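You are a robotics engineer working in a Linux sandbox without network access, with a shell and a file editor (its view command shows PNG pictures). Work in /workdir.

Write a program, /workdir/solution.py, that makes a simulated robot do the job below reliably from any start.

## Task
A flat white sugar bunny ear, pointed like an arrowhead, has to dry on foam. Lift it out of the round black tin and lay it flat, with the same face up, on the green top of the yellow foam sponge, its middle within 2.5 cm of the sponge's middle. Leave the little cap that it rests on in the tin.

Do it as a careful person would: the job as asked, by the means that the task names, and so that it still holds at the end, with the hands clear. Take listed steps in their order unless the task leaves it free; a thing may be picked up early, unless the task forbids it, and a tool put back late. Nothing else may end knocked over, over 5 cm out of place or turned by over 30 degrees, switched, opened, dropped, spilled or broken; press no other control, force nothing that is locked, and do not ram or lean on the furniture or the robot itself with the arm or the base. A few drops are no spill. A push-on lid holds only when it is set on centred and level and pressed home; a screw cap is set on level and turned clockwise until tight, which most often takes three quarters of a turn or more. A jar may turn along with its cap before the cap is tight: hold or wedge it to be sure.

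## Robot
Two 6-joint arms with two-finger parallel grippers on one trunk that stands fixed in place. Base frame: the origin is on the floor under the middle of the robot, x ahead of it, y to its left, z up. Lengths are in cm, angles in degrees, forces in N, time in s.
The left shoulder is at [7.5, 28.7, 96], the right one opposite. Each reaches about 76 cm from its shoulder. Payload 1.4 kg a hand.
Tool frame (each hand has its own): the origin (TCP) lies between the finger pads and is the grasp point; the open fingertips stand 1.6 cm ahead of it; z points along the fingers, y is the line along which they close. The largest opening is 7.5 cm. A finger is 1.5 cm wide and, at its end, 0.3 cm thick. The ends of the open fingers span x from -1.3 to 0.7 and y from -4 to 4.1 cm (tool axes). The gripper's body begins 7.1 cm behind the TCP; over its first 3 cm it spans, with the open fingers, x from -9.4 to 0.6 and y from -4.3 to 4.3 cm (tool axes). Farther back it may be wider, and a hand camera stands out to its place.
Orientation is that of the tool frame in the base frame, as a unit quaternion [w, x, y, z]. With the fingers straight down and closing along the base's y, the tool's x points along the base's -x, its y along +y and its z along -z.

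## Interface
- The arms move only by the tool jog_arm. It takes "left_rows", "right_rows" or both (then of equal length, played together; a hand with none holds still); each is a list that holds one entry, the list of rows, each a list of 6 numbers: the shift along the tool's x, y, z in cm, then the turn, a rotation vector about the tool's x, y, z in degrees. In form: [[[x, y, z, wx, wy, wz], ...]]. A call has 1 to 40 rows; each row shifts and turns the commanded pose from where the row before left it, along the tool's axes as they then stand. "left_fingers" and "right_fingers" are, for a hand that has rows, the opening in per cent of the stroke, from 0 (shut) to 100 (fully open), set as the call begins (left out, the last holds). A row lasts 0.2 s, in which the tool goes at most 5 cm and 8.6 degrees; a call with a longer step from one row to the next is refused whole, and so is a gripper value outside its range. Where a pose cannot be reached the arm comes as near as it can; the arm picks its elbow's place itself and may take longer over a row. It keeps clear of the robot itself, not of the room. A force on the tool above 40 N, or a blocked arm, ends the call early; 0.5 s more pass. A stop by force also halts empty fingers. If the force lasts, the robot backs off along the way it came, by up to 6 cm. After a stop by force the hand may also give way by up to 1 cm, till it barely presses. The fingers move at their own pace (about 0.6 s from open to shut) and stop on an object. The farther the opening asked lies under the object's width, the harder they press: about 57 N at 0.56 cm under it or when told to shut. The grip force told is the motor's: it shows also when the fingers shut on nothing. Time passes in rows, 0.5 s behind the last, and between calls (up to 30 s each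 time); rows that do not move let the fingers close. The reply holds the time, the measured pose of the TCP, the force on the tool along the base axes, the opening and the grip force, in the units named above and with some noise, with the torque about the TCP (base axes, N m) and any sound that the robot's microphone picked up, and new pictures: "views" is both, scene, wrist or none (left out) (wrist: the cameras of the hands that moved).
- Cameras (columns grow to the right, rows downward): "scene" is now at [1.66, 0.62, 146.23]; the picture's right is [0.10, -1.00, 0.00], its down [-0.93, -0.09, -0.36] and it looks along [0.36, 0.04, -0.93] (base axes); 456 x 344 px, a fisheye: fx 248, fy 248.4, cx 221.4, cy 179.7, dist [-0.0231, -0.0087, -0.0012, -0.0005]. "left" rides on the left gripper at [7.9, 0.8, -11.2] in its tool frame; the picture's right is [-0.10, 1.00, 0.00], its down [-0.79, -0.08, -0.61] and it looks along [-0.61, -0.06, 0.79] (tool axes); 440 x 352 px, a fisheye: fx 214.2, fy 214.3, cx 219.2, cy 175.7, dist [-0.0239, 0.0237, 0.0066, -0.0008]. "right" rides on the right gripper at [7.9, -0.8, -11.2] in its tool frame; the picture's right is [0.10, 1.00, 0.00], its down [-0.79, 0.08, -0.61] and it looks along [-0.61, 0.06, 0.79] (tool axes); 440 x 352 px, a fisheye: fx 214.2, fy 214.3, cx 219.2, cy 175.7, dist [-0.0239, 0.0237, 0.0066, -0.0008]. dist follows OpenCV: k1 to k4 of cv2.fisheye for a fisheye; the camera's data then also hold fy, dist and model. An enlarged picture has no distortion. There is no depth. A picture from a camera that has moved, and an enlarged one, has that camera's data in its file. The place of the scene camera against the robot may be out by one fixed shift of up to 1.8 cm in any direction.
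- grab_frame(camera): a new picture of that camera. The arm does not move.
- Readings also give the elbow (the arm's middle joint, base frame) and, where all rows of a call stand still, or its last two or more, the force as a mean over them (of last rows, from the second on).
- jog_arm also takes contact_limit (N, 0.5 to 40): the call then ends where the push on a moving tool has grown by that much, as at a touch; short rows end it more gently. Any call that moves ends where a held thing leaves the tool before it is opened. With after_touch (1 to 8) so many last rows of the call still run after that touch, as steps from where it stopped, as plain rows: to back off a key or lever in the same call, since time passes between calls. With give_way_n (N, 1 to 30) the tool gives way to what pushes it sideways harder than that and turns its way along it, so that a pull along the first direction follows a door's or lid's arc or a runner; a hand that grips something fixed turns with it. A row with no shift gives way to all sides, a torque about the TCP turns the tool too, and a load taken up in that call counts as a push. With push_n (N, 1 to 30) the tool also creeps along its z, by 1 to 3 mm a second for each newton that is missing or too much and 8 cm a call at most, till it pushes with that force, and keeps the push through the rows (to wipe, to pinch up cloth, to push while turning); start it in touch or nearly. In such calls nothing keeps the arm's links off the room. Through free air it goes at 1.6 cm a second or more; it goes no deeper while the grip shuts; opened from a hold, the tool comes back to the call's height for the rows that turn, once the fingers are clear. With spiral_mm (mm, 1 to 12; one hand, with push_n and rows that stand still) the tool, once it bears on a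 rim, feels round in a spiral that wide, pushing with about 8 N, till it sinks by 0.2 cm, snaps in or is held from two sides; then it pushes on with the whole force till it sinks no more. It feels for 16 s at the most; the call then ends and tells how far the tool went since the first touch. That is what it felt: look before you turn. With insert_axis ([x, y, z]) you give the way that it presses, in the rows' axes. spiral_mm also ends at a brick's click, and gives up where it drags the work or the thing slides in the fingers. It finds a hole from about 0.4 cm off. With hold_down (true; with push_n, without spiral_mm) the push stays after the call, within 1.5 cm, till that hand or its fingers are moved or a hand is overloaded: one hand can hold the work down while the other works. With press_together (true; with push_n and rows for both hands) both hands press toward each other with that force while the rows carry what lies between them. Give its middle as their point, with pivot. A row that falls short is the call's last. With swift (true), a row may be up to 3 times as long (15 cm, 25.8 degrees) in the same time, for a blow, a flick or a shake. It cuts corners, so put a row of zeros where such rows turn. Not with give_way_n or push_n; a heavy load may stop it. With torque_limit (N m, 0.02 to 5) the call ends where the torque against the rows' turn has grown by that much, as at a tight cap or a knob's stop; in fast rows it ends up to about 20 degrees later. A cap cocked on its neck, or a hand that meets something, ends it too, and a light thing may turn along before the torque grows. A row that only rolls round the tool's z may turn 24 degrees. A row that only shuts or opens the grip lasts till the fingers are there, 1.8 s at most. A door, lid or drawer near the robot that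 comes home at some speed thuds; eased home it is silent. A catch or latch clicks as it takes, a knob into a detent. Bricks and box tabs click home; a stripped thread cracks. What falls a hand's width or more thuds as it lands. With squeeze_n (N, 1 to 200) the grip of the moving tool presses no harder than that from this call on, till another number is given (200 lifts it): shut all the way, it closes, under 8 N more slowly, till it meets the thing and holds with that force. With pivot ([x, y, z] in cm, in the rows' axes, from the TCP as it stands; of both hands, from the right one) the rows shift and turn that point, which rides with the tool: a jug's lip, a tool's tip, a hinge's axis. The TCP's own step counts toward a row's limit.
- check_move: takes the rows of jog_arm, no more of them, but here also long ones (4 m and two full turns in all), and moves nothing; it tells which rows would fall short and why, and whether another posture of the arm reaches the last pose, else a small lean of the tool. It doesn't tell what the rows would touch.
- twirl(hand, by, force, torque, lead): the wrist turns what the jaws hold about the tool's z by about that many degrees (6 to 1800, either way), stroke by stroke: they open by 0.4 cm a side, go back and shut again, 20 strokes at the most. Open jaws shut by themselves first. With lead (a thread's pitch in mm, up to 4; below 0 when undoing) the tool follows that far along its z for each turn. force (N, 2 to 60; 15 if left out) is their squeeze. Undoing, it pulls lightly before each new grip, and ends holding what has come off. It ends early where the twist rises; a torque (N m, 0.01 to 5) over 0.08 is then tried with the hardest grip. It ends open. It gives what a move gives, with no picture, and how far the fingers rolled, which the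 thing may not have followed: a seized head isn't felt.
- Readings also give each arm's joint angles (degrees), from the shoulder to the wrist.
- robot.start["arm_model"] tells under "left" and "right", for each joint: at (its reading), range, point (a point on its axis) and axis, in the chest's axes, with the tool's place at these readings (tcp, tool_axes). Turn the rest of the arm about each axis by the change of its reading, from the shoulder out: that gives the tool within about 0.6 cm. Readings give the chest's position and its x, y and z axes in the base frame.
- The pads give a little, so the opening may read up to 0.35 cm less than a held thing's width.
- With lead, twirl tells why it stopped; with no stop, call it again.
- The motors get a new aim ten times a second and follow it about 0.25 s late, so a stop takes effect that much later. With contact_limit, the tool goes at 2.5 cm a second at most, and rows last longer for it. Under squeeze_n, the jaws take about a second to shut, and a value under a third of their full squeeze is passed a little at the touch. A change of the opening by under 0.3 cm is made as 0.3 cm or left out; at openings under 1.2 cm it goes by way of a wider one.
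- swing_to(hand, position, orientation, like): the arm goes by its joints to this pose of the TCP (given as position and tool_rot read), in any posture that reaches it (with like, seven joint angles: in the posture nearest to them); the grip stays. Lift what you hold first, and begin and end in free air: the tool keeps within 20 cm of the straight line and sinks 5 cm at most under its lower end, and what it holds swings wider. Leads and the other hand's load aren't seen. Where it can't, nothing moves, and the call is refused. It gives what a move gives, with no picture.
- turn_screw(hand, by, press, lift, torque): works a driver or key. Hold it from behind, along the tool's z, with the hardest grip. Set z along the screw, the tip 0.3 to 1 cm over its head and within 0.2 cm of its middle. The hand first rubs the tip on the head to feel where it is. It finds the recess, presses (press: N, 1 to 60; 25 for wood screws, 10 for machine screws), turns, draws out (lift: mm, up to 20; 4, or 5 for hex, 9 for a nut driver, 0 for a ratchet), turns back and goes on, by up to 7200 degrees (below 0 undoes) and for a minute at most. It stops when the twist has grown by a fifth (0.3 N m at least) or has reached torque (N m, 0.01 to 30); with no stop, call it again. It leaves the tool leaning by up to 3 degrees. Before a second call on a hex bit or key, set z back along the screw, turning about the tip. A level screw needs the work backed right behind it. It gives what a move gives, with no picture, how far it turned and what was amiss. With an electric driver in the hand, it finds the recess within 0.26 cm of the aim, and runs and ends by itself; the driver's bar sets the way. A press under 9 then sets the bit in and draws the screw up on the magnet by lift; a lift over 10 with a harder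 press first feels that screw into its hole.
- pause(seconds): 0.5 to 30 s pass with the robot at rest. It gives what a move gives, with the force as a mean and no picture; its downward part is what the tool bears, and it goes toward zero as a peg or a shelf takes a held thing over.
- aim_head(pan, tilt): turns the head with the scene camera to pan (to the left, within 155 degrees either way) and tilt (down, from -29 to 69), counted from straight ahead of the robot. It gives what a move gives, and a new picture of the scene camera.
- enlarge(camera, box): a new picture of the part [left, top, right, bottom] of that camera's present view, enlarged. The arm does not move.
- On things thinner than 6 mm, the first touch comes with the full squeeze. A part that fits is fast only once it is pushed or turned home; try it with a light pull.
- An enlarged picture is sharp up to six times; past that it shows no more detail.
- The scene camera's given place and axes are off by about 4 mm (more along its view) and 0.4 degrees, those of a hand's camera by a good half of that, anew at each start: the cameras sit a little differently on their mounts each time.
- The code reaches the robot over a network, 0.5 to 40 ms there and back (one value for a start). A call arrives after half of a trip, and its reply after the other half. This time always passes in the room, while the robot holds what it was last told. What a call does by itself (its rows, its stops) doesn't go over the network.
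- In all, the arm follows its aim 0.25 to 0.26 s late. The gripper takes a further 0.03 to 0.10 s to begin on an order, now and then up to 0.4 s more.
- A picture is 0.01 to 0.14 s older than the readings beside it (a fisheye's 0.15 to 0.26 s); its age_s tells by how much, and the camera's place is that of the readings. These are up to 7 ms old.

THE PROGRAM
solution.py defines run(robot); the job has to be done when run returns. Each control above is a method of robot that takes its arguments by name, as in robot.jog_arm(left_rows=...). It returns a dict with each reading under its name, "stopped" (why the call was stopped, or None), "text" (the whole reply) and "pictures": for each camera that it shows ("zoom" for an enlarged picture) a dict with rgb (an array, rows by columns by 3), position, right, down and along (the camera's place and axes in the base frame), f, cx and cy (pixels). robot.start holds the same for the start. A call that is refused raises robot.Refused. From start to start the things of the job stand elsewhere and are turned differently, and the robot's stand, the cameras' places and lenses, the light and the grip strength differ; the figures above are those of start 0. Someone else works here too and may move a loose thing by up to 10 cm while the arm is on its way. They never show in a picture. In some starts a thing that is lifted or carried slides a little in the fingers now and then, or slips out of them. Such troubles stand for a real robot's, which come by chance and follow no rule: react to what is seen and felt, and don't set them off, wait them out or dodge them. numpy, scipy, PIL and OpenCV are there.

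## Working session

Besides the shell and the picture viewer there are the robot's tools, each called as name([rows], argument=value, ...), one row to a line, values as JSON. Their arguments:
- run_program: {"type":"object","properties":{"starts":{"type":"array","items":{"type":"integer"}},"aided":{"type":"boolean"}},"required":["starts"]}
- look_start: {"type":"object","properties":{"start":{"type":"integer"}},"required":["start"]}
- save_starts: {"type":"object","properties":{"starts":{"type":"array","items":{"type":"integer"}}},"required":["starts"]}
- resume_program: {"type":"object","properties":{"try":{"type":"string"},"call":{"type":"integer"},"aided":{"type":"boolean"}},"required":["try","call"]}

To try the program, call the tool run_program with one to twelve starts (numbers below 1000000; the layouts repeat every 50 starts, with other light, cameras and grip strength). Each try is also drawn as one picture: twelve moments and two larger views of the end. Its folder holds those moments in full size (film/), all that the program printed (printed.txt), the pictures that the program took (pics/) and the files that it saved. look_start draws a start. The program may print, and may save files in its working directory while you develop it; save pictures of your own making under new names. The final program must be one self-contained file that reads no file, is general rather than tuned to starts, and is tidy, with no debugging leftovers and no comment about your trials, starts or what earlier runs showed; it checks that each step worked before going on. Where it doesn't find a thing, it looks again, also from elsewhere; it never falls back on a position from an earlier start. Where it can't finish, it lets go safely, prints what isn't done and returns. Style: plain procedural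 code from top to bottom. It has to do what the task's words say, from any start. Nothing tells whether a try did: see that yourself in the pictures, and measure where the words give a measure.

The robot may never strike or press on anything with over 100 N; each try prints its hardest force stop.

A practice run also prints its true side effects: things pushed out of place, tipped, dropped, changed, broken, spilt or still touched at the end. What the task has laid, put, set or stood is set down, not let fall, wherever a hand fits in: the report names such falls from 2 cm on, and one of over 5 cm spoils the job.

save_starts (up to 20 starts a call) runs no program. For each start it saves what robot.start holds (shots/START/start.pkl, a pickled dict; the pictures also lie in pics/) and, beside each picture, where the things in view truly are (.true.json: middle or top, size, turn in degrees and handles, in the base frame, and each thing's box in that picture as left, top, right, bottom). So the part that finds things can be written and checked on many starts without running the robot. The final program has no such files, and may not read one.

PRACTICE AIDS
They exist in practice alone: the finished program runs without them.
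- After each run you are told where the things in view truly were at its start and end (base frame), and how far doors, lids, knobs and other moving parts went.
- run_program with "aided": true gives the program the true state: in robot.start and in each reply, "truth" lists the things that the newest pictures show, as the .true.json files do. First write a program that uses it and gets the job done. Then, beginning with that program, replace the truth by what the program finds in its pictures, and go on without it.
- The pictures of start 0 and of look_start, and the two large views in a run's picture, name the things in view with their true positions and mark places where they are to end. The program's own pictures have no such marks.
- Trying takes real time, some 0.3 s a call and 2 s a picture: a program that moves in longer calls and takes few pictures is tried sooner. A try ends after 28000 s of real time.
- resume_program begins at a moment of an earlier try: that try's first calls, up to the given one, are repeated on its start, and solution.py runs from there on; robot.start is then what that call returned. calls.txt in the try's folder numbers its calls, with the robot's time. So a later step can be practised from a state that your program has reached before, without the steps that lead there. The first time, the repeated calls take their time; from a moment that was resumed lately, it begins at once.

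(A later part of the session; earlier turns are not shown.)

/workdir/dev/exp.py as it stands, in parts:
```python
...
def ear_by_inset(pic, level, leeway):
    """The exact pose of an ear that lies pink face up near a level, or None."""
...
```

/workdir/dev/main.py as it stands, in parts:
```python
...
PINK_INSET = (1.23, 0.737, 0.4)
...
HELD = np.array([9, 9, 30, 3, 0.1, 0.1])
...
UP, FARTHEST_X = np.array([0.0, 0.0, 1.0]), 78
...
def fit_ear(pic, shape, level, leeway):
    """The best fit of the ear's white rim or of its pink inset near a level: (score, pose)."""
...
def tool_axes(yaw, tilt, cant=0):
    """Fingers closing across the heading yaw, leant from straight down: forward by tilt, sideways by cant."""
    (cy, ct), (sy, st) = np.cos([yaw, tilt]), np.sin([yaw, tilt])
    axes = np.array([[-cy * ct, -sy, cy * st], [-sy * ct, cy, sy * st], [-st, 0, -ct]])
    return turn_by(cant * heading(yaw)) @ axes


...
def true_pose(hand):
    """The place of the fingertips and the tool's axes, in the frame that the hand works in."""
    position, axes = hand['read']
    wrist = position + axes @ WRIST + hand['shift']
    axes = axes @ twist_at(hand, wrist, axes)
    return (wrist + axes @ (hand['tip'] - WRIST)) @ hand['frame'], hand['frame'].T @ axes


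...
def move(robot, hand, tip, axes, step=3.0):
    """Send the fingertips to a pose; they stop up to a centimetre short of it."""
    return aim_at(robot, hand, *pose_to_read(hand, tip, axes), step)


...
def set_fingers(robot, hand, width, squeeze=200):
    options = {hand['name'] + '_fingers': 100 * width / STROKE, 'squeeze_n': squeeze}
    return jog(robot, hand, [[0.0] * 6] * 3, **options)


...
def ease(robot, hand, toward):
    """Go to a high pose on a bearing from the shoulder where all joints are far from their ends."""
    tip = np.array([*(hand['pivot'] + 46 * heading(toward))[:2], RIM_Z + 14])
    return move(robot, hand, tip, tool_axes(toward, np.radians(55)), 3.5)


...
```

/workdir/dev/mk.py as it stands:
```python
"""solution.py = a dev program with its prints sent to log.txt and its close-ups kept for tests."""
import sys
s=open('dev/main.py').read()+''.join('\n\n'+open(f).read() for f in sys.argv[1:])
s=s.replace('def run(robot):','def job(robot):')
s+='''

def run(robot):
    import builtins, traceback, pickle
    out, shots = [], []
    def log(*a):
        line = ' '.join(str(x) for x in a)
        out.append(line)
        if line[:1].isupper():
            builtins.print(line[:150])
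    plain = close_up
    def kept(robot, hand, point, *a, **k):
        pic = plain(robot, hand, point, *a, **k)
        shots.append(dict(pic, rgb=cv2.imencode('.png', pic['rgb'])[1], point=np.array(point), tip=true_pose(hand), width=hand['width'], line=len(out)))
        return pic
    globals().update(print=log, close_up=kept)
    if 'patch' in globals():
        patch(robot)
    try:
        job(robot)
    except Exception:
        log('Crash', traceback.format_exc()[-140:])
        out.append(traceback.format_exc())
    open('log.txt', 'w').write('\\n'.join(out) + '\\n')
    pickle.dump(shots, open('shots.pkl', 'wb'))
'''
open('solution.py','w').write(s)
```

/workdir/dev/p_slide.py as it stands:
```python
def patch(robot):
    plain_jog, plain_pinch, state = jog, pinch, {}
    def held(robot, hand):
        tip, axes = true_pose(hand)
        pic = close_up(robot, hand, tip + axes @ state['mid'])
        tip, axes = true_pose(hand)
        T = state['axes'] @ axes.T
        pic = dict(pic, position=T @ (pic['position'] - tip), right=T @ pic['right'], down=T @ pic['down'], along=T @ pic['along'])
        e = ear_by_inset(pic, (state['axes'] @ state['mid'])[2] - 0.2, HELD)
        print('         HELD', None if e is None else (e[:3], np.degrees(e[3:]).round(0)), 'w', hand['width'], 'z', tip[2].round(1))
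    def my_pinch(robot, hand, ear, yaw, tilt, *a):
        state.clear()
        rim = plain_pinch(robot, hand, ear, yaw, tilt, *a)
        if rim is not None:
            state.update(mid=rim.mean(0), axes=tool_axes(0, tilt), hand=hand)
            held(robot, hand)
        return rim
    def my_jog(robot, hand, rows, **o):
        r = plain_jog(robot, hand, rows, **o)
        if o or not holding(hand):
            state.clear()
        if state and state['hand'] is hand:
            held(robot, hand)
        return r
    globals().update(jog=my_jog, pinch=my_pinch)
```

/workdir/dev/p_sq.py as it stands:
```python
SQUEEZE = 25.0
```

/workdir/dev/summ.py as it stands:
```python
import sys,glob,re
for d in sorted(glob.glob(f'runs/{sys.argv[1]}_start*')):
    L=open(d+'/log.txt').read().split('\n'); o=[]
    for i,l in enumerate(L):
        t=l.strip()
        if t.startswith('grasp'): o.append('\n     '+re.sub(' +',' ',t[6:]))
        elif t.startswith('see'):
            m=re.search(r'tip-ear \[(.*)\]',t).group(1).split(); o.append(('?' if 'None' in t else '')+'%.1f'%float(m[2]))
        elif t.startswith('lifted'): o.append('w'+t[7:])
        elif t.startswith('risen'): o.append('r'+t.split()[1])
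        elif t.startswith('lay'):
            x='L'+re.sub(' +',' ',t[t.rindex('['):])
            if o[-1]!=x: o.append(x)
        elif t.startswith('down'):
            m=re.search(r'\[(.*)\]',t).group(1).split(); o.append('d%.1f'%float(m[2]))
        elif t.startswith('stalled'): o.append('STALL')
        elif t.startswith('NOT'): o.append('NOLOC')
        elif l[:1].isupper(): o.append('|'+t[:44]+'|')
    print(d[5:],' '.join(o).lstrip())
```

```bash
cd /workdir && python dev/summ.py 041; python dev/summ.py 042; python dev/mk.py
```

```text
041_start206 right 4.18 [90. 25. -5.] slack 4.2 0.8 -0.1 -0.5 -0.7 -0.8 w3.39 r3.39 L[41.13 50. ] d2.3 d0.7 d0.7 d0.4 |Done: the ear lies on the sponge, 0.1 cm fro|
041_start255 right 5.23 [90. 25. -5.] slack 3.4 0.6 -0.0 -0.6 -0.8 w3.38 r3.38 L[49.47 53. ] d2.3 d0.0 |Done: the ear lies on the sponge, 0.1 cm fro|
041_start273 left 2.09 [270. 20. 5.] slack 2.5 1.1 -0.2 -0.4 -0.6 -0.8 w3.39 r3.39 L[-20.49 26. ] d1.8 d0.8 d0.4 |Done: the ear lies on the sponge, 0.1 cm fro|
042_start10 right 1.58 [90. 22.5 0. ] slack 6.3 1.0 0.5 0.0 -0.7 -0.9 w3.39 r3.39 L[45.29 29. ] d1.8 d0.4 |Done: the ear lies on the sponge, 0.2 cm fro|
042_start206 right 4.19 [90. 25. -5.] slack 4.0 0.7 0.5 0.2 0.2 -0.0 -0.4 -0.7 -0.8 w3.34 r3.34 L[41.13 50. ] d2.0 d1.1 d0.6 d0.0 |Done: the ear lies on the sponge, 0.1 cm fro|
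042_start255 right 5.27 [90. 25. -5.] slack 3.3 0.6 -0.1 -0.6 -0.8 w3.38 r3.38 L[49.47 53. ] d1.9 d1.2 d0.2 |Done: the ear lies on the sponge, 0.1 cm fro|
042_start273 left 2.12 [270. 20. 5.] slack 2.5 1.1 0.3 -0.8 -0.8 w3.38 r3.38 L[-20.49 26. ] d1.5 d0.8 d0.5 |Done: the ear lies on the sponge, 0.2 cm fro|
```

run_program(starts=[206,255,273], aided=true)

```text
start 206: the program ran to its end; ended at 63 s after 49 calls; force stops 0; side effects: none; picture: runs/043_start206/film.png
truly, at the start (base frame, cm): sugar bunny ear middle [56.0, -14.0, 77.7], turned 0.0 degrees; sponge middle [57.0, 14.3, 77.6]; cake tin middle [56.0, -14.0, 79.7], turned -90.0 degrees
truly, at the end (base frame, cm): sugar bunny ear middle [56.6, 14.4, 79.4], turned -45.0 degrees; sponge middle [57.0, 14.3, 77.6]
truly, parts that move: golden syrup bottle flip lid turns from 0 (shut) to 150 (open) degrees: -0 at the start, -0 to -0 on the way, -0 at the end
Done: the ear lies on the sponge, 0.3 cm from its middle.

start 255: the program ran to its end; ended at 67 s after 50 calls; force stops 0; side effects: none; picture: runs/043_start255/film.png
truly, at the start (base frame, cm): sugar bunny ear middle [55.5, -12.0, 77.7], turned 0.0 degrees; sponge middle [50.3, 22.9, 77.6]
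truly, at the end (base frame, cm): sugar bunny ear middle [50.0, 22.8, 79.4], turned -36.0 degrees; sponge middle [50.3, 22.9, 77.6]
truly, parts that move: golden syrup bottle flip lid turns from 0 (shut) to 150 (open) degrees: -0 at the start, -0 to -0 on the way, -0 at the end
Done: the ear lies on the sponge, 0.0 cm from its middle.

start 273: the program ran to its end; ended at 67 s after 51 calls; force stops 0; side effects: none; picture: runs/043_start273/film.png
truly, at the start (base frame, cm): sugar bunny ear middle [51.0, -4.1, 77.7], turned 0.0 degrees; sponge middle [58.4, 12.4, 77.6]; cake tin middle [51.0, -4.1, 79.7], turned -90.0 degrees
truly, at the end (base frame, cm): sugar bunny ear middle [58.0, 12.4, 79.4], turned 71.0 degrees; sponge middle [58.4, 12.4, 77.6]
truly, parts that move: golden syrup bottle flip lid turns from 0 (shut) to 150 (open) degrees: -0 at the start, -0 to -0 on the way, -0 at the end
Done: the ear lies on the sponge, 0.1 cm from its middle.
```

```bash
cd /workdir && python - <<'E'
s=open('dev/p_slide.py').read()
s=s.replace("e = ear_by_inset(pic, (state['axes'] @ state['mid'])[2] - 0.2, HELD)","sc, e = fit_ear(pic, PINK_INSET, (state['axes'] @ state['mid'])[2] - 0.2, HELD); e = e if sc > 0.55 else None")
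s=s.replace("print('         HELD', None if e is None else (e[:3], np.degrees(e[3:]).round(0)), 'w', hand['width'], 'z', tip[2].round(1))","print('         HELD', None if e is None else np.r_[e[:3], np.degrees(e[3:]).round(0)], 'w', hand['width'], 'z', tip[2].round(1))")
s=s.replace("def patch(robot):","def patch(robot):\n    globals().update(FARTHEST_X=999)")
open('dev/p_slide.py','w').write(s)
E
python dev/mk.py dev/p_slide.py
```

```text
(no output)
```

run_program(starts=[306,305,323,312,314,326,319,320], aided=true)

```text
start 306: the program ran to its end; ended at 62 s after 57 calls; force stops 0; side effects: none; picture: runs/044_start306/film.png
truly, at the start (base frame, cm): sugar bunny ear middle [56.0, -14.0, 77.7], turned 0.0 degrees; sponge middle [57.0, 14.3, 77.6]; cake tin middle [56.0, -14.0, 79.7], turned -90.0 degrees
truly, at the end (base frame, cm): sugar bunny ear middle [56.9, 14.2, 79.4], turned -48.0 degrees; sponge middle [57.0, 14.3, 77.6]
truly, parts that move: golden syrup bottle flip lid turns from 0 (shut) to 150 (open) degrees: -0 at the start, -0 to -0 on the way, -0 at the end
Done: the ear lies on the sponge, 0.1 cm from its middle.

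start 305: the program ran to its end; ended at 65 s after 59 calls; force stops 0; side effects: none; picture: runs/044_start305/film.png
truly, at the start (base frame, cm): sugar bunny ear middle [55.5, -12.0, 77.7], turned 0.0 degrees; sponge middle [50.3, 22.9, 77.6]
truly, at the end (base frame, cm): sugar bunny ear middle [50.1, 23.0, 79.4], turned -37.0 degrees; sponge middle [50.3, 22.9, 77.6]
truly, parts that move: golden syrup bottle flip lid turns from 0 (shut) to 150 (open) degrees: -0 at the start, -0 to -0 on the way, -0 at the end
Done: the ear lies on the sponge, 0.2 cm from its middle.

start 323: the program ran to its end; ended at 70 s after 61 calls; force stops 0; side effects: none; picture: runs/044_start323/film.png
truly, at the start (base frame, cm): sugar bunny ear middle [51.0, -4.1, 77.7], turned 0.0 degrees; sponge middle [58.4, 12.4, 77.6]; cake tin middle [51.0, -4.1, 79.7], turned -90.0 degrees
truly, at the end (base frame, cm): sugar bunny ear middle [58.1, 12.3, 79.4], turned 72.0 degrees; sponge middle [58.4, 12.4, 77.6]
truly, parts that move: golden syrup bottle flip lid turns from 0 (shut) to 150 (open) degrees: -0 at the start, -0 to -0 on the way, -0 at the end
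Done: the ear lies on the sponge, 0.1 cm from its middle.

start 312: the program ran to its end; ended at 65 s after 57 calls; force stops 0; side effects: none; picture: runs/044_start312/film.png
truly, at the start (base frame, cm): sugar bunny ear middle [50.4, -12.0, 77.7], turned 0.0 degrees; sponge middle [51.9, 22.1, 77.6]; cake tin middle [50.4, -12.0, 79.7], turned -90.0 degrees; tub lid middle [70.9, 11.5, 76.4], turned -90.0 degrees; lid middle [50.4, -12.0, 76.9], turned -90.0 degrees
truly, at the end (base frame, cm): sugar bunny ear middle [51.8, 22.3, 79.4], turned -41.0 degrees; sponge middle [51.7, 21.9, 77.6]
truly, parts that move: golden syrup bottle flip lid turns from 0 (shut) to 150 (open) degrees: -0 at the start, -0 to -0 on the way, -0 at the end
Done: the ear lies on the sponge, 0.4 cm from its middle.

start 314: the program ran to its end; ended at 72 s after 65 calls; force stops 0; side effects: none; picture: runs/044_start314/film.png
truly, at the start (base frame, cm): sugar bunny ear middle [51.0, -7.6, 77.7], turned 0.0 degrees; sponge middle [52.4, 20.0, 77.6]; cake tin middle [51.0, -7.6, 79.7], turned -90.0 degrees
truly, at the end (base frame, cm): sugar bunny ear middle [51.9, 20.0, 79.4], turned 78.0 degrees; sponge middle [52.4, 20.0, 77.6]
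truly, parts that move: golden syrup bottle flip lid turns from 0 (shut) to 150 (open) degrees: -0 at the start, -0 to -0 on the way, -0 at the end
Done: the ear lies on the sponge, 0.4 cm from its middle.

start 326: the program ran to its end; ended at 66 s after 57 calls; force stops 0; side effects: none; picture: runs/044_start326/film.png
truly, at the start (base frame, cm): sugar bunny ear middle [56.0, -8.8, 77.7], turned 0.0 degrees; sponge middle [60.7, 9.9, 77.6]; cake tin middle [56.0, -8.8, 79.7], turned -90.0 degrees
truly, at the end (base frame, cm): sugar bunny ear middle [60.3, 9.5, 79.4], turned -63.0 degrees; sponge middle [60.5, 9.7, 77.6]
truly, parts that move: golden syrup bottle flip lid turns from 0 (shut) to 150 (open) degrees: -0 at the start, -0 to -0 on the way, -0 at the end
Done: the ear lies on the sponge, 0.2 cm from its middle.

start 319: the program ran to its end; ended at 68 s after 55 calls; force stops 0; side effects: none; picture: runs/044_start319/film.png
truly, at the start (base frame, cm): sugar bunny ear middle [51.0, -14.6, 77.7], turned 0.0 degrees; sponge middle [47.9, 21.7, 77.6]; cake tin middle [51.0, -14.6, 79.7], turned -90.0 degrees
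truly, at the end (base frame, cm): sugar bunny ear middle [47.6, 21.4, 79.4], turned -39.0 degrees; sponge middle [47.9, 21.7, 77.6]
truly, parts that move: golden syrup bottle flip lid turns from 0 (shut) to 150 (open) degrees: -0 at the start, -0 to -0 on the way, -0 at the end
Done: the ear lies on the sponge, 0.2 cm from its middle.

start 320: the program ran to its end; ended at 65 s after 57 calls; force stops 0; side effects: none; picture: runs/044_start320/film.png
truly, at the start (base frame, cm): sugar bunny ear middle [56.0, -17.3, 77.7], turned 0.0 degrees; sponge middle [54.7, 14.7, 77.6]; cake tin middle [56.0, -17.3, 79.7], turned -90.0 degrees
truly, at the end (base frame, cm): sugar bunny ear middle [54.3, 14.4, 79.4], turned -45.0 degrees; sponge middle [54.7, 14.7, 77.6]
truly, parts that move: golden syrup bottle flip lid turns from 0 (shut) to 150 (open) degrees: -0 at the start, -0 to -0 on the way, -0 at the end
Done: the ear lies on the sponge, 0.4 cm from its middle.
```

```bash
cd /workdir && for d in runs/044_*; do echo $d; grep HELD $d/log.txt | cut -c15- | head -5; done;  echo "SQUEEZE = 10.0" > dev/p_sq.py; python dev/mk.py dev/p_slide.py dev/p_sq.py
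```

```text
runs/044_start305
[  0.47   0.01   0.81 268.    -5.     0.  ] w 3.4 z 76.7
[  0.46   0.01   0.82 268.    -5.     0.  ] w 3.4 z 78.1
[  0.47   0.01   0.82 268.    -4.     0.  ] w 3.4 z 85.9
[  0.53   0.02   0.82 267.    -7.     0.  ] w 3.38 z 87.4
[  0.54   0.02   0.81 266.    -6.     0.  ] w 3.38 z 82.1
runs/044_start306
[  0.44   0.01   0.78 267.    -5.     0.  ] w 3.38 z 76.7
[  0.42   0.01   0.79 268.    -5.     0.  ] w 3.38 z 78.4
[  0.42   0.01   0.79 268.    -5.     0.  ] w 3.38 z 86.3
[  0.48   0.01   0.76 269.    -5.     0.  ] w 3.38 z 87.4
[  0.47   0.01   0.76 268.    -5.    -0.  ] w 3.38 z 82.5
runs/044_start312
[  0.41  -0.01   0.88 267.     1.     0.  ] w 3.4 z 76.6
[  0.41  -0.01   0.88 268.     0.    -0.  ] w 3.4 z 78.4
[  0.41  -0.01   0.88 268.     0.     0.  ] w 3.4 z 86.0
[  0.51   0.     0.83 268.     0.    -0.  ] w 3.4 z 87.6
[  0.5    0.     0.83 267.     0.    -0.  ] w 3.4 z 82.3
runs/044_start314
[  0.22  -0.03   0.63  91.   -10.     1.  ] w 3.34 z 76.9
[  0.23  -0.04   0.62  91.   -10.     1.  ] w 3.34 z 78.1
[  0.23  -0.03   0.62  91.   -11.     1.  ] w 3.34 z 86.1
[  0.14  -0.03   0.68  92.   -11.     1.  ] w 3.34 z 86.4
[  0.15  -0.03   0.67  91.   -11.     1.  ] w 3.34 z 82.2
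runs/044_start319
[  0.56  -0.01   0.83 268.    -0.     1.  ] w 3.4 z 76.6
[  0.56  -0.01   0.84 269.    -0.     1.  ] w 3.4 z 78.4
[  0.56  -0.01   0.84 269.    -0.     1.  ] w 3.4 z 86.1
[  0.63   0.     0.79 268.    -0.     1.  ] w 3.4 z 87.5
[  0.6   -0.     0.81 269.    -0.     1.  ] w 3.4 z 82.4
runs/044_start320
[  0.44   0.     0.83 268.    -5.     0.  ] w 3.4 z 76.7
[  0.43  -0.     0.86 268.    -4.     0.  ] w 3.4 z 78.3
[  0.44   0.     0.85 268.    -4.     0.  ] w 3.4 z 85.8
[  0.52   0.01   0.8  269.    -5.     0.  ] w 3.4 z 87.5
[  0.51   0.01   0.81 268.    -4.    -0.  ] w 3.4 z 82.1
runs/044_start323
[ 0.49 -0.02  0.67 91.   -5.   -0.  ] w 3.38 z 76.8
[ 0.48 -0.01  0.67 91.   -5.    0.  ] w 3.38 z 78.4
[ 0.49 -0.02  0.67 91.   -5.    0.  ] w 3.38 z 85.6
[ 0.47 -0.01  0.69 92.   -5.   -0.  ] w 3.38 z 87.0
[  0.42  -0.02   0.66  92.   -10.     0.  ] w 3.35 z 81.9
runs/044_start326
[  0.47   0.04   0.65 267.   -10.     0.  ] w 3.35 z 76.8
[  0.45   0.04   0.68 268.   -10.     0.  ] w 3.35 z 78.1
[  0.46   0.04   0.67 268.    -9.     0.  ] w 3.35 z 85.5
[  0.53   0.03   0.64 271.   -11.     0.  ] w 3.35 z 87.4
[  0.5    0.03   0.65 272.   -12.     0.  ] w 3.35 z 81.8
```

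run_program(starts=[306,305,323,312,314,326], aided=true)

```text
start 306: the program ran to its end; ended at 63 s after 57 calls; force stops 0; side effects: none; picture: runs/045_start306/film.png
truly, at the start (base frame, cm): sugar bunny ear middle [56.0, -14.0, 77.7], turned 0.0 degrees; sponge middle [57.0, 14.3, 77.6]; cake tin middle [56.0, -14.0, 79.7], turned -90.0 degrees
truly, at the end (base frame, cm): sugar bunny ear middle [57.0, 14.3, 79.4], turned -47.0 degrees; sponge middle [57.0, 14.3, 77.6]
truly, parts that move: golden syrup bottle flip lid turns from 0 (shut) to 150 (open) degrees: -0 at the start, -0 to -0 on the way, -0 at the end
Done: the ear lies on the sponge, 0.2 cm from its middle.

start 305: the program ran to its end; ended at 64 s after 59 calls; force stops 0; side effects: none; picture: runs/045_start305/film.png
truly, at the start (base frame, cm): sugar bunny ear middle [55.5, -12.0, 77.7], turned 0.0 degrees; sponge middle [50.3, 22.9, 77.6]
truly, at the end (base frame, cm): sugar bunny ear middle [50.0, 22.7, 79.4], turned -39.0 degrees; sponge middle [50.2, 22.8, 77.6]
truly, parts that move: golden syrup bottle flip lid turns from 0 (shut) to 150 (open) degrees: -0 at the start, -0 to -0 on the way, -0 at the end
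Done: the ear lies on the sponge, 0.1 cm from its middle.

start 323: the program ran to its end; ended at 68 s after 57 calls; force stops 0; side effects: none; picture: runs/045_start323/film.png
truly, at the start (base frame, cm): sugar bunny ear middle [51.0, -4.1, 77.7], turned 0.0 degrees; sponge middle [58.4, 12.4, 77.6]; cake tin middle [51.0, -4.1, 79.7], turned -90.0 degrees
truly, at the end (base frame, cm): sugar bunny ear middle [58.4, 12.4, 79.4], turned 71.0 degrees; sponge middle [58.4, 12.4, 77.6]
truly, parts that move: golden syrup bottle flip lid turns from 0 (shut) to 150 (open) degrees: -0 at the start, -0 to -0 on the way, -0 at the end
Done: the ear lies on the sponge, 0.2 cm from its middle.

start 312: the program ran to its end; ended at 67 s after 59 calls; force stops 0; side effects: none; picture: runs/045_start312/film.png
truly, at the start (base frame, cm): sugar bunny ear middle [50.4, -12.0, 77.7], turned 0.0 degrees; sponge middle [51.9, 22.1, 77.6]; cake tin middle [50.4, -12.0, 79.7], turned -90.0 degrees; tub lid middle [70.9, 11.5, 76.4], turned -90.0 degrees; lid middle [50.4, -12.0, 76.9], turned -90.0 degrees
truly, at the end (base frame, cm): sugar bunny ear middle [51.8, 22.1, 79.4], turned -44.0 degrees; sponge middle [51.7, 21.8, 77.6]
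truly, parts that move: golden syrup bottle flip lid turns from 0 (shut) to 150 (open) degrees: -0 at the start, -0 to -0 on the way, -0 at the end
Done: the ear lies on the sponge, 0.5 cm from its middle.

start 314: the program ran to its end; ended at 66 s after 57 calls; force stops 0; side effects: none; picture: runs/045_start314/film.png
truly, at the start (base frame, cm): sugar bunny ear middle [51.0, -7.6, 77.7], turned 0.0 degrees; sponge middle [52.4, 20.0, 77.6]; cake tin middle [51.0, -7.6, 79.7], turned -90.0 degrees
truly, at the end (base frame, cm): sugar bunny ear middle [51.8, 20.1, 79.4], turned 77.0 degrees; sponge middle [52.4, 20.0, 77.6]
truly, parts that move: golden syrup bottle flip lid turns from 0 (shut) to 150 (open) degrees: -0 at the start, -0 to -0 on the way, -0 at the end
Done: the ear lies on the sponge, 0.5 cm from its middle.

start 326: the program ran to its end; ended at 67 s after 57 calls; force stops 0; side effects: none; picture: runs/045_start326/film.png
truly, at the start (base frame, cm): sugar bunny ear middle [56.0, -8.8, 77.7], turned 0.0 degrees; sponge middle [60.7, 9.9, 77.6]; cake tin middle [56.0, -8.8, 79.7], turned -90.0 degrees
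truly, at the end (base frame, cm): sugar bunny ear middle [60.4, 9.3, 79.4], turned -63.0 degrees; sponge middle [60.5, 9.6, 77.6]
truly, parts that move: golden syrup bottle flip lid turns from 0 (shut) to 150 (open) degrees: -0 at the start, -0 to -0 on the way, -0 at the end
Done: the ear lies on the sponge, 0.3 cm from its middle.
```

```bash
cd /workdir && for d in runs/045_*; do echo $d; grep HELD $d/log.txt | cut -c15- | head -5; done
```

```text
runs/045_start305
[  0.46   0.02   0.83 268.    -5.     0.  ] w 3.38 z 76.7
[  0.48   0.02   0.82 268.    -5.     0.  ] w 3.38 z 77.9
[  0.46   0.02   0.83 268.    -5.     0.  ] w 3.38 z 86.3
[  0.52   0.02   0.8  267.    -5.     0.  ] w 3.38 z 87.3
[  0.52   0.02   0.8  268.    -5.     0.  ] w 3.38 z 82.0
runs/045_start306
[  0.42   0.01   0.78 267.    -5.     0.  ] w 3.38 z 76.7
[  0.41   0.01   0.78 268.    -5.     0.  ] w 3.38 z 78.1
[  0.41   0.01   0.78 268.    -5.     0.  ] w 3.38 z 85.9
[  0.47   0.02   0.75 268.    -5.    -0.  ] w 3.38 z 87.5
[  0.47   0.01   0.75 267.    -5.    -0.  ] w 3.38 z 82.7
runs/045_start312
[  0.36  -0.01   0.97 266.     0.     0.  ] w 3.38 z 76.6
[  0.38  -0.01   0.96 267.    -0.     0.  ] w 3.39 z 78.5
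[  0.37  -0.01   0.96 267.    -0.     0.  ] w 3.39 z 86.3
[  0.44   0.     0.92 266.     0.     0.  ] w 3.39 z 87.6
[  0.45   0.     0.91 267.    -0.    -0.  ] w 3.39 z 82.5
runs/045_start314
[  0.41  -0.03   0.63  92.   -10.     1.  ] w 3.34 z 76.9
[  0.41  -0.03   0.64  91.   -10.     1.  ] w 3.34 z 78.1
[  0.39  -0.03   0.64  90.   -11.     1.  ] w 3.34 z 86.1
[  0.34  -0.02   0.68  92.   -10.     1.  ] w 3.34 z 86.5
[  0.31  -0.02   0.7   91.   -11.     1.  ] w 3.34 z 82.1
runs/045_start323
[ 0.39 -0.02  0.79 91.   -5.    1.  ] w 3.38 z 76.7
[ 0.38 -0.01  0.8  91.   -4.    1.  ] w 3.38 z 78.3
[ 0.39 -0.02  0.79 90.   -5.    1.  ] w 3.38 z 86.3
[ 0.38 -0.01  0.81 92.   -4.    0.  ] w 3.38 z 87.2
[ 0.36 -0.01  0.82 91.   -4.    1.  ] w 3.38 z 82.2
runs/045_start326
[  0.46   0.04   0.64 268.   -10.    -0.  ] w 3.35 z 76.8
[  0.45   0.04   0.65 268.   -10.    -0.  ] w 3.35 z 78.1
[  0.46   0.04   0.65 268.   -10.    -0.  ] w 3.35 z 85.7
[  0.51   0.04   0.62 273.   -12.     0.  ] w 3.35 z 87.2
[  0.5    0.03   0.62 272.   -12.    -0.  ] w 3.35 z 81.6
```

```bash
cd /workdir && grep -h -o "row [0-9]* .\{0,20\}the held thing.*" runs/036_start54/log.txt runs/036_start27/log.txt runs/035_start*/log.txt | grep tip | sed 's/the commanded pose is now the measured one//' | cut -c1-220; grep -v located runs/036_start54/log.txt | cut -c1-150 | sed -n 20,64p
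```

```text
row 9 (right hand): the held thing left the tool; '] [18.6, 31.3, 0.0, 84.1, 25.8, 89.8, 4.2] tip [ 56.65 -13.11  90.41] slack 9.389619087117602 17.61507560233322
row 7 (right hand): the held thing left the tool; '] [28.2, 20.4, 0.0, 91.8, 24.8, 63.1, 6.7] tip [45.62  0.75 96.49] slack 11.522350242320329 -10.775378818833104
row 7 (right hand): the held thing left the tool; '] [28.2, 25.0, 0.0, 87.8, 25.0, 62.8, 10.6] tip [45.6   1.72 95.96] slack 10.386171217096006 -2.79418994499963
row 7 (right hand): the held thing left the tool; '] [28.4, 27.3, 0.0, 86.7, 23.3, 59.2, 16.2] tip [45.54  3.56 95.88] slack 10.083666817176521 -0.0029784076526624403
row 5 (left hand): the held thing left the tool; '] [49.0, 52.7, 0.0, 53.5, 72.4, 88.7, -28.7] tip [37.11 -1.96 84.84] slack 3.0839758860628095 2.474635519238255
row 11 (right hand): the held thing left the tool; '] [33.3, 27.1, 0.0, 107.4, -21.6, 57.5, 49.7] tip [44.99 10.43 95.16] slack 16.274964837123576 9.64332003689735
row 7 (right hand): the held thing left the tool; '] [29.8, 54.9, 0.0, 50.9, 48.8, 59.3, -45.1] tip [51.86  1.93 86.15] slack 2.6658935937847588 2.603943114669079
row 7 (left hand): the held thing left the tool; '] [37.5, 54.4, 0.0, 47.5, 71.6, 86.6, -24.5] tip [44.16  2.51 86.21] slack 2.1808847709295733 2.3488515650521933
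row 9 (right hand): the held thing left the tool; '] [26.0, 46.9, 0.0, 85.2, 49.5, 89.4, -11.1] tip [ 40.62 -14.28  76.49] slack 9.66908771390127 9.663117022701037
row 7 (right hand): the held thing left the tool; '] [26.1, 39.3, 0.0, 98.5, 43.2, 89.5, -7.1] tip [ 37.24 -15.47  76.7 ] slack 13.434337707951151 13.611272089150866
row 8 (right hand): the held thing left the tool; '] [18.0, 58.2, 0.0, 62.8, 56.2, 89.8, 80.0] tip [ 50.91 -11.65  76.9 ] slack 4.624113148745522 4.34763742240748
   lifted 3.42
   risen 3.42 [ 54.48 -18.23  86.03]
Dropped at 0.37 [57.47 -7.85 87.18]
      tin score 0.55 0.21
      cap area 8.2 r 1.75 [ 56.32 -17.38  77.5 ]
      ear scores [0.38 0.43 0.33 0.96 0.99 0.  ]
   scene tin [ 56.6  -17.48  83.5 ] sponge [59.27 -0.59 79.2   0.5 ] ear [ 59.79 -10.56  76.4    7.67   0.     0.  ] None
   plan [59.27 -0.59 79.2   0.5 ] [  inf 18.22]
   approach 89.0 [ 59.64 -10.58  76.62   7.66   0.05  -0.  ] 1.0
      pink 0.0
   grasp right 19.66 [-15.  35.   0.] slack 4.4
   approach 88.0 [ 59.82 -10.54  76.4    7.67   0.05  -0.  ] 1.0
      pink 0.0
   approach 82.4 [ 59.81 -10.56  76.33   1.38   0.05  -0.01] 0.99
      pink 0.01
   approach 79.4 [ 59.22 -16.81  78.33   7.81   0.24   0.  ] 0.47
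      tips left 0 68 [ 0.96 -0.07  1.32]
      see None 0 w 3.52 tip-ear [ 0.12 -0.41  1.34]
      see None 0 w 3.52 tip-ear [-0.05 -0.37  0.28]
      see None 0 w 3.52 tip-ear [-0.08 -0.37 -0.02]
      see None 0 w 0.0 tip-ear [-0.14 -0.11 -0.05]
The fingers did not close on the ear alone.
      tin score 0.54 0.2
      cap area 8.1 r 1.77 [ 56.31 -17.1   77.5 ]
      ear scores [0.39 0.43 0.33 1.   1.   0.  ]
   scene tin [ 56.6  -17.24  83.5 ] sponge [59.26 -0.59 79.2   0.49] ear [ 60.68 -16.91  76.4    7.69   0.     0.  ] None
   plan [59.26 -0.59 79.2   0.49] [  inf 13.86]
   approach 89.0 [ 60.39 -16.84  76.85   7.66  -0.    -0.03] 1.0
      pink 0.0
   grasp right 13.51 [286.  20.   0.] slack 1.9
   approach 88.0 [ 60.65 -17.01  76.39   7.65  -0.    -0.03] 1.0
      pink -0.0
   approach 82.4 [ 60.69 -16.99  76.23   7.64  -0.    -0.04] 0.97
      pink 0.0
   approach 79.4 None 0
      see [ 57.09 -17.55  79.52   7.66  -0.01  -0.03] 0.42 w 4.74 tip-ear [-0.48 -0.07  1.16]
      see [ 56.94 -17.54  79.66   7.6   -0.    -0.04] 0.42 w 4.74 tip-ear [-0.08  0.04  1.1 ]
      see None 0 w 4.74 tip-ear [0.03 0.03 0.68]
      see None 0 w 4.74 tip-ear [-0.09  0.02 -0.06]
      see None 0 w 0.0 tip-ear [-0.08  0.01 -0.17]
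The fingers did not close on the ear alone.
      tin score 0.55 0.2
      cap area 8.1 r 1.77 [ 56.28 -17.17  77.5 ]
      ear scores [0.38 0.42 0.43 1.   1.   0.  ]
   scene tin [ 56.6  -17.24  83.5 ] sponge [59.25 -0.58 79.2   0.49] ear [ 63.43 -16.22  76.4    6.11   0.     0.  ] None
```

```bash
cd /workdir && python dev/summ.py 035 | cut -c1-250; ls runs/036_start54; cat runs/036_start54/calls.txt | sed -n 175,200p
```

```text
035_start0 right 2.16 [90. 25. 0.] slack 7.4 0.8 -0.1 -0.5 -0.8 w3.4 r3.4 |Dropped at 0.43 [48.76  2.   86.86]| 
     left 5.75 [ 0. 35. 0.] slack 9.6 1.4 0.5 0.1 0.1 0.1 0.1 w2.05 r2.05 L[-16.6 35. ] d1.6 d0.8 d0.3 |Done: the ear lies on the sponge, 0.1 cm fro|
035_start11 left 1.04 [270. 22.5 0. ] slack 6.1 0.6 -0.1 -0.8 -0.7 w3.41 r3.41 |Dropped at 0.13 [43.66  0.92 86.07]| 
     left 3.21 [270. 7.5 0. ] slack 3.1 ?1.7 ?0.9 ?0.6 ?0.1 ?0.1 ?0.1 ?0.1 |The fingers did not close on the ear alone.| 
     left 6.45 [262. 0. 0.] slack 4.5 ?1.6 1.0 ?0.6 ?0.1 ?0.1 ?0.0 w3.34 |The left hand stopped early: stopped in row | r1.65 
     left 16.32 [246. 0. 0.] slack 5.2 ?1.4 ?0.5 ?0.1 ?0.1 w3.08 r3.08 L[-7.49 8. ] d1.8 d0.9 d0.3 |Done: the ear lies on the sponge, 0.1 cm fro|
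035_start13 right 1.87 [90. 22.5 0. ] slack 6.7 0.9 0.0 -0.6 -0.9 w3.41 r3.39 |Dropped at 0.46 [53.61 -0.68 86.94]| 
     right 15.7 [254. 30. 0.] slack 6.8 ?1.2 ?0.3 ?-0.1 ?-0.1 w3.0 r3.0 |The right hand stopped early: stopped in row| 
     left 1.1 [180. 15. 0.] slack 10.6 1.5 0.6 0.2 0.2 0.2 0.2 w2.05 r2.05 L[-28.13 26. ] d1.6 d0.7 d0.4 |Done: the ear lies on the sponge, 0.1 cm fro|
035_start14 left 3.27 [270. 25. 10.] slack 2.5 1.0 0.3 -0.5 -0.6 w3.33 r3.33 |Dropped at 0.43 [50.33 11.02 85.88]| 
     left 11.83 [262. 35. 0.] slack 9.3 ?1.5 ?0.4 ?0.2 ?0.1 ?0.1 ?0.1 |The fingers did not close on the ear alone.| 
     left 8.85 [270. 30. 0.] slack 4.6 1.2 0.4 0.1 0.1 0.1 0.1 w3.43 r3.43 L[-10.36 29. ] d1.8 d0.9 d0.3 |Done: the ear lies on the sponge, 0.2 cm fro|
035_start16 right 0.62 [90. 17.5 0. ] slack 11.8 0.8 -0.2 -0.8 -0.8 w3.38 r3.38 |Dropped at 0.84 [38.14  3.51 87.07]| 
     right 0.46 [180. 10. 0.] slack 5.8 1.4 1.1 0.5 -0.0 -0.1 w2.05 r2.05 L[45.42 11. ] d1.5 d0.9 d0.3 |Done: the ear lies on the sponge, 0.2 cm fro|
035_start19 right 2.52 [90. 25. 0.] slack 8.2 0.9 0.3 0.0 -0.6 -0.8 w3.4 r3.4 |Dropped at 0.87 [49.18 21.43 87.68]| 
     left 0.56 [ 0. 10. 0.] slack 9.0 1.4 0.4 0.1 0.1 0.2 0.1 w2.05 r2.05 L[-10.38 11. ] d1.8 d0.9 d0.3 |Done: the ear lies on the sponge, 0.1 cm fro|
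035_start23 left 2.02 [270. 22.5 5. ] slack 3.0 1.1 0.0 -0.0 -0.6 -0.7 w3.38 r3.42 |Dropped at 0.49 [55.48  7.17 86.92]| 
     right 18.23 [82. 37.5 0. ] slack 4.3 ?1.5 ?0.5 ?0.2 ?0.2 ?0.1 ?0.1 w3.2 |The right hand stopped early: stopped in row| r1.51 L[53.42 50. ] ?1.4 ?0.6 ?0.5 ?0.5 ?0.4 ?0.4 ?0.4 w2.12 |The left hand stopped early: stopped in row | r0.0 
     left 6.48 [246. 0. 0.] slack 4.0 1.5 1.1 1.0 0.5 0.2 0.2 0.2 0.1 w3.1 r3.1 L[-19.7 17. ] d1.7 d0.8 d0.5 |Done: the ear lies on the sponge, 0.0 cm fro|
035_start27 right 2.2 [90. 25. 0.] slack 5.9 0.8 -0.0 -0.6 -1.0 w3.42 r3.42 |Dropped at 0.35 [49.15  1.44 86.7 ]| |The left hand stopped early: out of reach| |The left hand stopped early: out of reach| ?2.0 ?2.0 ?1.9 ?1.9 ?1.9 ?1.7 ?1.2 |The right ha
     left inf [0. 0. 0.] slack -15.4 |The left hand stopped early: out of reach| |The left hand stopped early: out of reach| NOLOC 
     left inf [0. 0. 0.] slack -15.4 |The left hand stopped early: out of reach| |The left hand stopped early: out of reach| |Not done: the ear has not been laid face up |
035_start4 right 2.54 [90. 22.5 0. ] slack 2.3 0.6 -0.2 -0.5 -0.8 w3.4 r3.43 |Dropped at 0.14 [ 54.7  -13.66  86.93]| 
     right 19.06 [262. 0. 0.] slack 2.1 ?3.6 ?3.5 ?3.4 |The right hand stopped early: stopped in row| ?1.4 ?0.7 ?0.6 ?0.6 ?0.7 ?0.7 ?0.7 ?0.7 ?0.4 |The right hand stopped early: stopped in row| w2.3 r0.0 
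     right inf [0. 0. 0.] slack 1.2 
     right inf [0. 0. 0.] slack 1.2 
     right inf [0. 0. 0.] slack 1.2 
     right inf [0. 0. 0.] slack 1.2 |Neither hand can get at the ear.| |Not done: the ear has not been laid face up |
035_start6 right 4.18 [90. 25. -5.] slack 3.9 0.7 0.0 -0.6 -0.8 w3.4 r3.4 |Dropped at 0.02 [ 55.5  -10.21  85.15]| 
     right 3.98 [90. 25. 0.] slack 2.7 0.9 -0.3 -0.6 -0.8 w3.4 r3.4 L[40.7 50. ] d1.4 d1.0 d0.8 d-0.0 |Done: the ear lies on the sponge, 0.3 cm fro|
calls.txt
film
film.png
log.txt
pics
printed.txt
shots.pkl
solution.py
175 223.3 s jog_arm
176 225.7 s jog_arm
177 230.0 s jog_arm
178 232.7 s jog_arm
179 234.2 s jog_arm
180 235.4 s jog_arm
181 236.5 s jog_arm
182 238.6 s jog_arm
183 240.8 s jog_arm
184 242.5 s jog_arm
185 243.6 s jog_arm
186 246.8 s jog_arm
187 247.8 s aim_head
188 247.8 s enlarge
189 247.8 s enlarge
190 247.9 s enlarge
191 252.9 s grab_frame
192 253.2 s grab_frame
193 259.0 s jog_arm
194 259.0 s grab_frame
195 259.4 s enlarge
196 261.0 s jog_arm
197 262.8 s jog_arm
198 262.8 s enlarge
199 264.4 s jog_arm
200 264.4 s enlarge
```

```bash
cd /workdir && cat > dev/p_high.py <<'E'
def patch(robot):
    plain_lay, flags = lay, {'first': True}
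    def my_lay(robot, hand, scene, spot, rim, tilt):
        if not flags['first']:
            return plain_lay(robot, hand, scene, spot, rim, tilt)
        flags['first'] = False
        ease(robot, hand, np.radians(-30) * hand['side'])
        move(robot, hand, np.array([45, scene['tin'][1] + 17, 96.5]), tool_axes(np.radians(-35) * hand['side'], np.radians(50)))
        set_fingers(robot, hand, 5)
        hand['width'] = 0
        print('Dropped at', true_pose(hand)[0])
        return False
    globals().update(lay=my_lay)
E
python dev/mk.py dev/p_high.py
```

```text
(no output)
```

run_program(starts=[54,4,6,20], aided=true)

```text
start 54: the program ran to its end; ended at 118 s after 89 calls; force stops 0; side effects: none; picture: runs/046_start54/film.png
truly, at the start (base frame, cm): sugar bunny ear middle [56.0, -16.9, 77.7], turned 0.0 degrees; sponge middle [58.5, 0.0, 77.6]; cake tin middle [56.0, -16.9, 79.7], turned -90.0 degrees
truly, at the end (base frame, cm): sugar bunny ear middle [58.3, -0.1, 79.4], turned 143.0 degrees; sponge middle [58.5, 0.0, 77.6]
truly, parts that move: golden syrup bottle flip lid turns from 0 (shut) to 150 (open) degrees: -0 at the start, -0 to -0 on the way, -0 at the end
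Dropped at [44.98 -0.53 96.74]
Done: the ear lies on the sponge, 0.2 cm from its middle.

start 4: the program ran to its end; ended at 213 s after 145 calls; force stops 0; side effects: none; picture: runs/046_start4/film.png
truly, at the start (base frame, cm): sugar bunny ear middle [56.0, -16.9, 77.7], turned 0.0 degrees; sponge middle [58.5, 0.0, 77.6]; cake tin middle [56.0, -16.9, 79.7], turned -90.0 degrees
truly, at the end (base frame, cm): sugar bunny ear middle [58.4, -0.1, 79.4], turned -48.0 degrees; sponge middle [58.5, 0.0, 77.6]
truly, parts that move: golden syrup bottle flip lid turns from 0 (shut) to 150 (open) degrees: -0 at the start, -0 to -0 on the way, -0 at the end
Dropped at [44.97 -2.14 96.59]
The left hand stopped early: stopped in row 8 (left hand): the held thing left the tool; the commanded pose is now the measured one
Done: the ear lies on the sponge, 0.2 cm from its middle.

start 6: the program ran to its end; ended at 113 s after 89 calls; force stops 0; side effects: none; picture: runs/046_start6/film.png
truly, at the start (base frame, cm): sugar bunny ear middle [56.0, -14.0, 77.7], turned 0.0 degrees; sponge middle [57.0, 14.3, 77.6]; cake tin middle [56.0, -14.0, 79.7], turned -90.0 degrees
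truly, at the end (base frame, cm): sugar bunny ear middle [57.0, 14.1, 79.4], turned -20.0 degrees; sponge middle [57.0, 14.3, 77.6]
truly, parts that move: golden syrup bottle flip lid turns from 0 (shut) to 150 (open) degrees: -0 at the start, -0 to -0 on the way, -0 at the end
Dropped at [44.91  2.78 96.74]
Done: the ear lies on the sponge, 0.3 cm from its middle.

start 20: the program ran to its end; ended at 127 s after 92 calls; force stops 0; side effects: none; picture: runs/046_start20/film.png
truly, at the start (base frame, cm): sponge middle [54.7, 14.7, 77.6]; cake tin middle [56.0, -17.3, 79.7], turned -90.0 degrees
truly, at the end (base frame, cm): sugar bunny ear middle [54.5, 15.1, 79.4], turned 159.0 degrees; sponge middle [54.7, 14.7, 77.6]
truly, parts that move: golden syrup bottle flip lid turns from 0 (shut) to 150 (open) degrees: -0 at the start, -0 to -0 on the way, -0 at the end
Dropped at [44.92 -0.16 96.63]
Done: the ear lies on the sponge, 0.3 cm from its middle.
```

```bash
cd /workdir && python dev/summ.py 046 | cut -c1-250
```

```text
046_start20 right 2.98 [90. 25. -5.] slack 6.4 0.7 -0.0 -0.6 -0.8 w3.41 r3.41 |Dropped at [44.92 -0.16 96.63]| 
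     left 0.92 [180. 15. 0.] slack 6.4 1.4 1.1 0.5 0.2 0.2 0.2 STALL 0.2 w2.05 r2.05 L[-16.68 20. ] d1.6 d0.5 d0.2 |Done: the ear lies on the sponge, 0.3 cm fro|
046_start4 right 2.57 [90. 22.5 0. ] slack 2.4 0.8 0.2 -0.9 -0.9 w3.43 r3.43 |Dropped at [44.97 -2.14 96.59]| 
     left 2.0 [180. 17.5 0. ] slack 7.6 1.4 0.3 0.2 0.2 0.1 0.1 w2.07 r2.07 L[-31.09 35. ] |The left hand stopped early: stopped in row | 
     left 4.38 [180. 27.5 0. ] slack 6.4 ?1.3 ?0.4 ?-0.1 ?-0.1 w2.07 r2.07 7.0 4.5 2.5 0.6 0.4 -0.1 -0.7 -0.7 L[13.26 35. ] L[28.26 32. ] d1.7 d0.2 |Done: the ear lies on the sponge, 0.2 cm fro|
046_start54 right 2.78 [90. 25. 0.] slack 2.4 0.7 0.1 -0.6 -0.9 w3.42 r3.42 |Dropped at [44.98 -0.53 96.74]| 
     left 2.54 [180. 22.5 0. ] slack 7.3 1.3 0.5 0.1 0.1 0.1 0.1 w2.05 r2.08 L[-29.84 35. ] d1.9 d1.1 d0.1 |Done: the ear lies on the sponge, 0.2 cm fro|
046_start6 right 4.28 [90. 25. -5.] slack 3.8 0.8 -0.0 -0.7 -0.8 w3.4 r3.4 |Dropped at [44.91  2.78 96.74]| 
     left 0.99 [ 0. 12.5 0. ] slack 6.9 1.6 0.5 0.1 0.1 0.1 0.1 w2.08 r2.08 L[-17.28 17. ] L[-17.28 23. ] d1.8 d1.9 d0.5 |Done: the ear lies on the sponge, 0.3 cm fro|
```

```bash
cd /workdir && sed -n 200,233p runs/036_start54/calls.txt | tr '\n' ';'; grep "scene tin" runs/036_start16/log.txt; cat > solution.py <<'E'
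def run(robot):
    r = robot.pause(seconds=1)
    print(r['left_position'], r['left_gripper_width'])
E
```

```text
200 264.4 s enlarge;201 265.6 s jog_arm;202 265.7 s enlarge;203 268.1 s jog_arm;204 268.1 s enlarge;205 269.6 s jog_arm;206 269.6 s enlarge;207 271.1 s jog_arm;208 271.1 s enlarge;209 272.3 s jog_arm;210 272.3 s enlarge;211 273.6 s jog_arm;212 273.6 s enlarge;213 276.3 s jog_arm;214 276.3 s enlarge;215 278.7 s jog_arm;216 280.9 s jog_arm;217 284.1 s jog_arm;218 284.1 s grab_frame;219 286.0 s jog_arm;220 286.1 s grab_frame;221 288.6 s jog_arm;222 289.9 s jog_arm;223 291.2 s jog_arm;224 293.0 s jog_arm;225 294.9 s jog_arm;226 299.6 s jog_arm;227 300.8 s jog_arm;228 301.8 s aim_head;229 301.8 s enlarge;230 301.8 s enlarge;231 301.9 s enlarge;232 308.1 s grab_frame;233 308.5 s grab_frame;   scene tin [ 45.68 -15.2   83.5 ] sponge [38.31  2.8  79.2   2.  ] ear [ 46.   -15.04  77.5    6.28   0.     0.  ] None
   scene tin [ 45.68 -15.2   83.5 ] sponge [38.32  2.74 79.2   2.  ] ear [39.96  0.03 79.2   5.62  0.    0.  ] None
   scene tin [ 45.68 -15.2   83.5 ] sponge [38.16  2.64 79.2   1.94] ear [38.16  2.49 79.2   3.83  0.    0.  ] None
```

View /workdir/runs/036_start54/film.png

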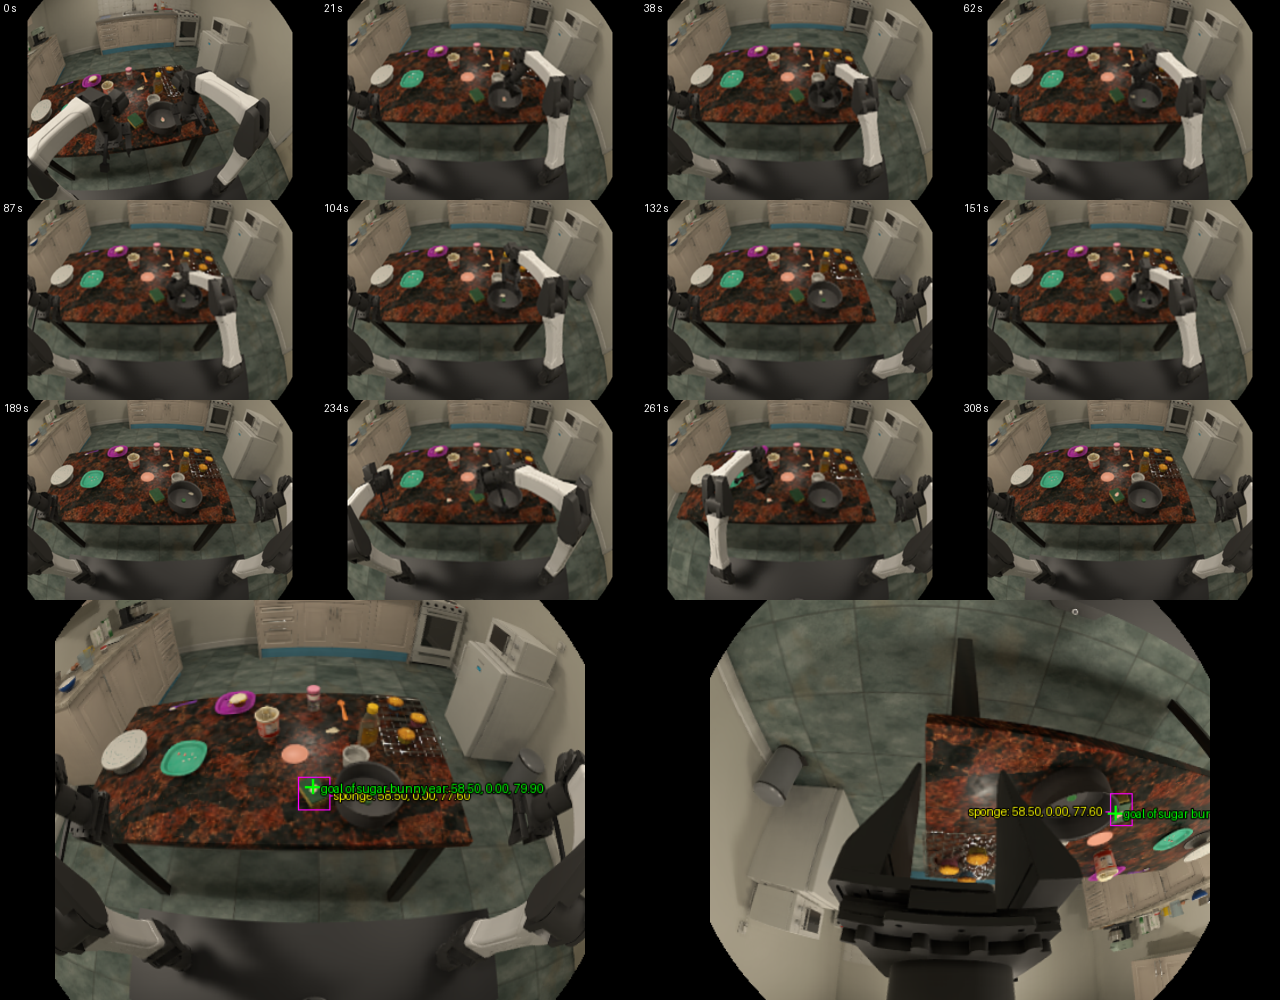

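resume_program(try="036_start54", call=223, aided=true)

```text
start 54: the program ran to its end; ended at 293 s after 1 calls; force stops 0; side effects: ear is still touched; ear was dropped, not set down; ear doesn't lie flat; picture: runs/047_start54/film.png
truly, at the start (base frame, cm): sugar bunny ear middle [56.0, -16.9, 77.7], turned 0.0 degrees; sponge middle [58.5, 0.0, 77.6]; cake tin middle [56.0, -16.9, 79.7], turned -90.0 degrees
truly, at the end (base frame, cm): sponge middle [58.5, 0.0, 77.6]; cake tin middle [56.0, -16.7, 79.7], turned -89.0 degrees; lid middle [55.5, -16.8, 76.9], turned -90.0 degrees; tub lid middle [76.5, 6.6, 76.4], turned -90.0 degrees; ramekin middle [72.5, -14.4, 78.3], turned -90.0 degrees; golden syrup bottle middle [83.0, -19.9, 84.3], turned -70.0 degrees; golden syrup bottle flip lid middle [83.0, -19.9, 93.1], turned to -0.0 degrees (shut 0.0, open 150.0); frosting tub middle [89.4, 17.3, 80.6], turned -90.0 degrees; plain cupcake in a yellow case middle [84.1, -35.0, 80.2]
truly, parts that move: golden syrup bottle flip lid turns from 0 (shut) to 150 (open) degrees: -0 at the start, -0 to -0 on the way, -0 at the end
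[57.32, 0.09, 81.39] 2.05
```

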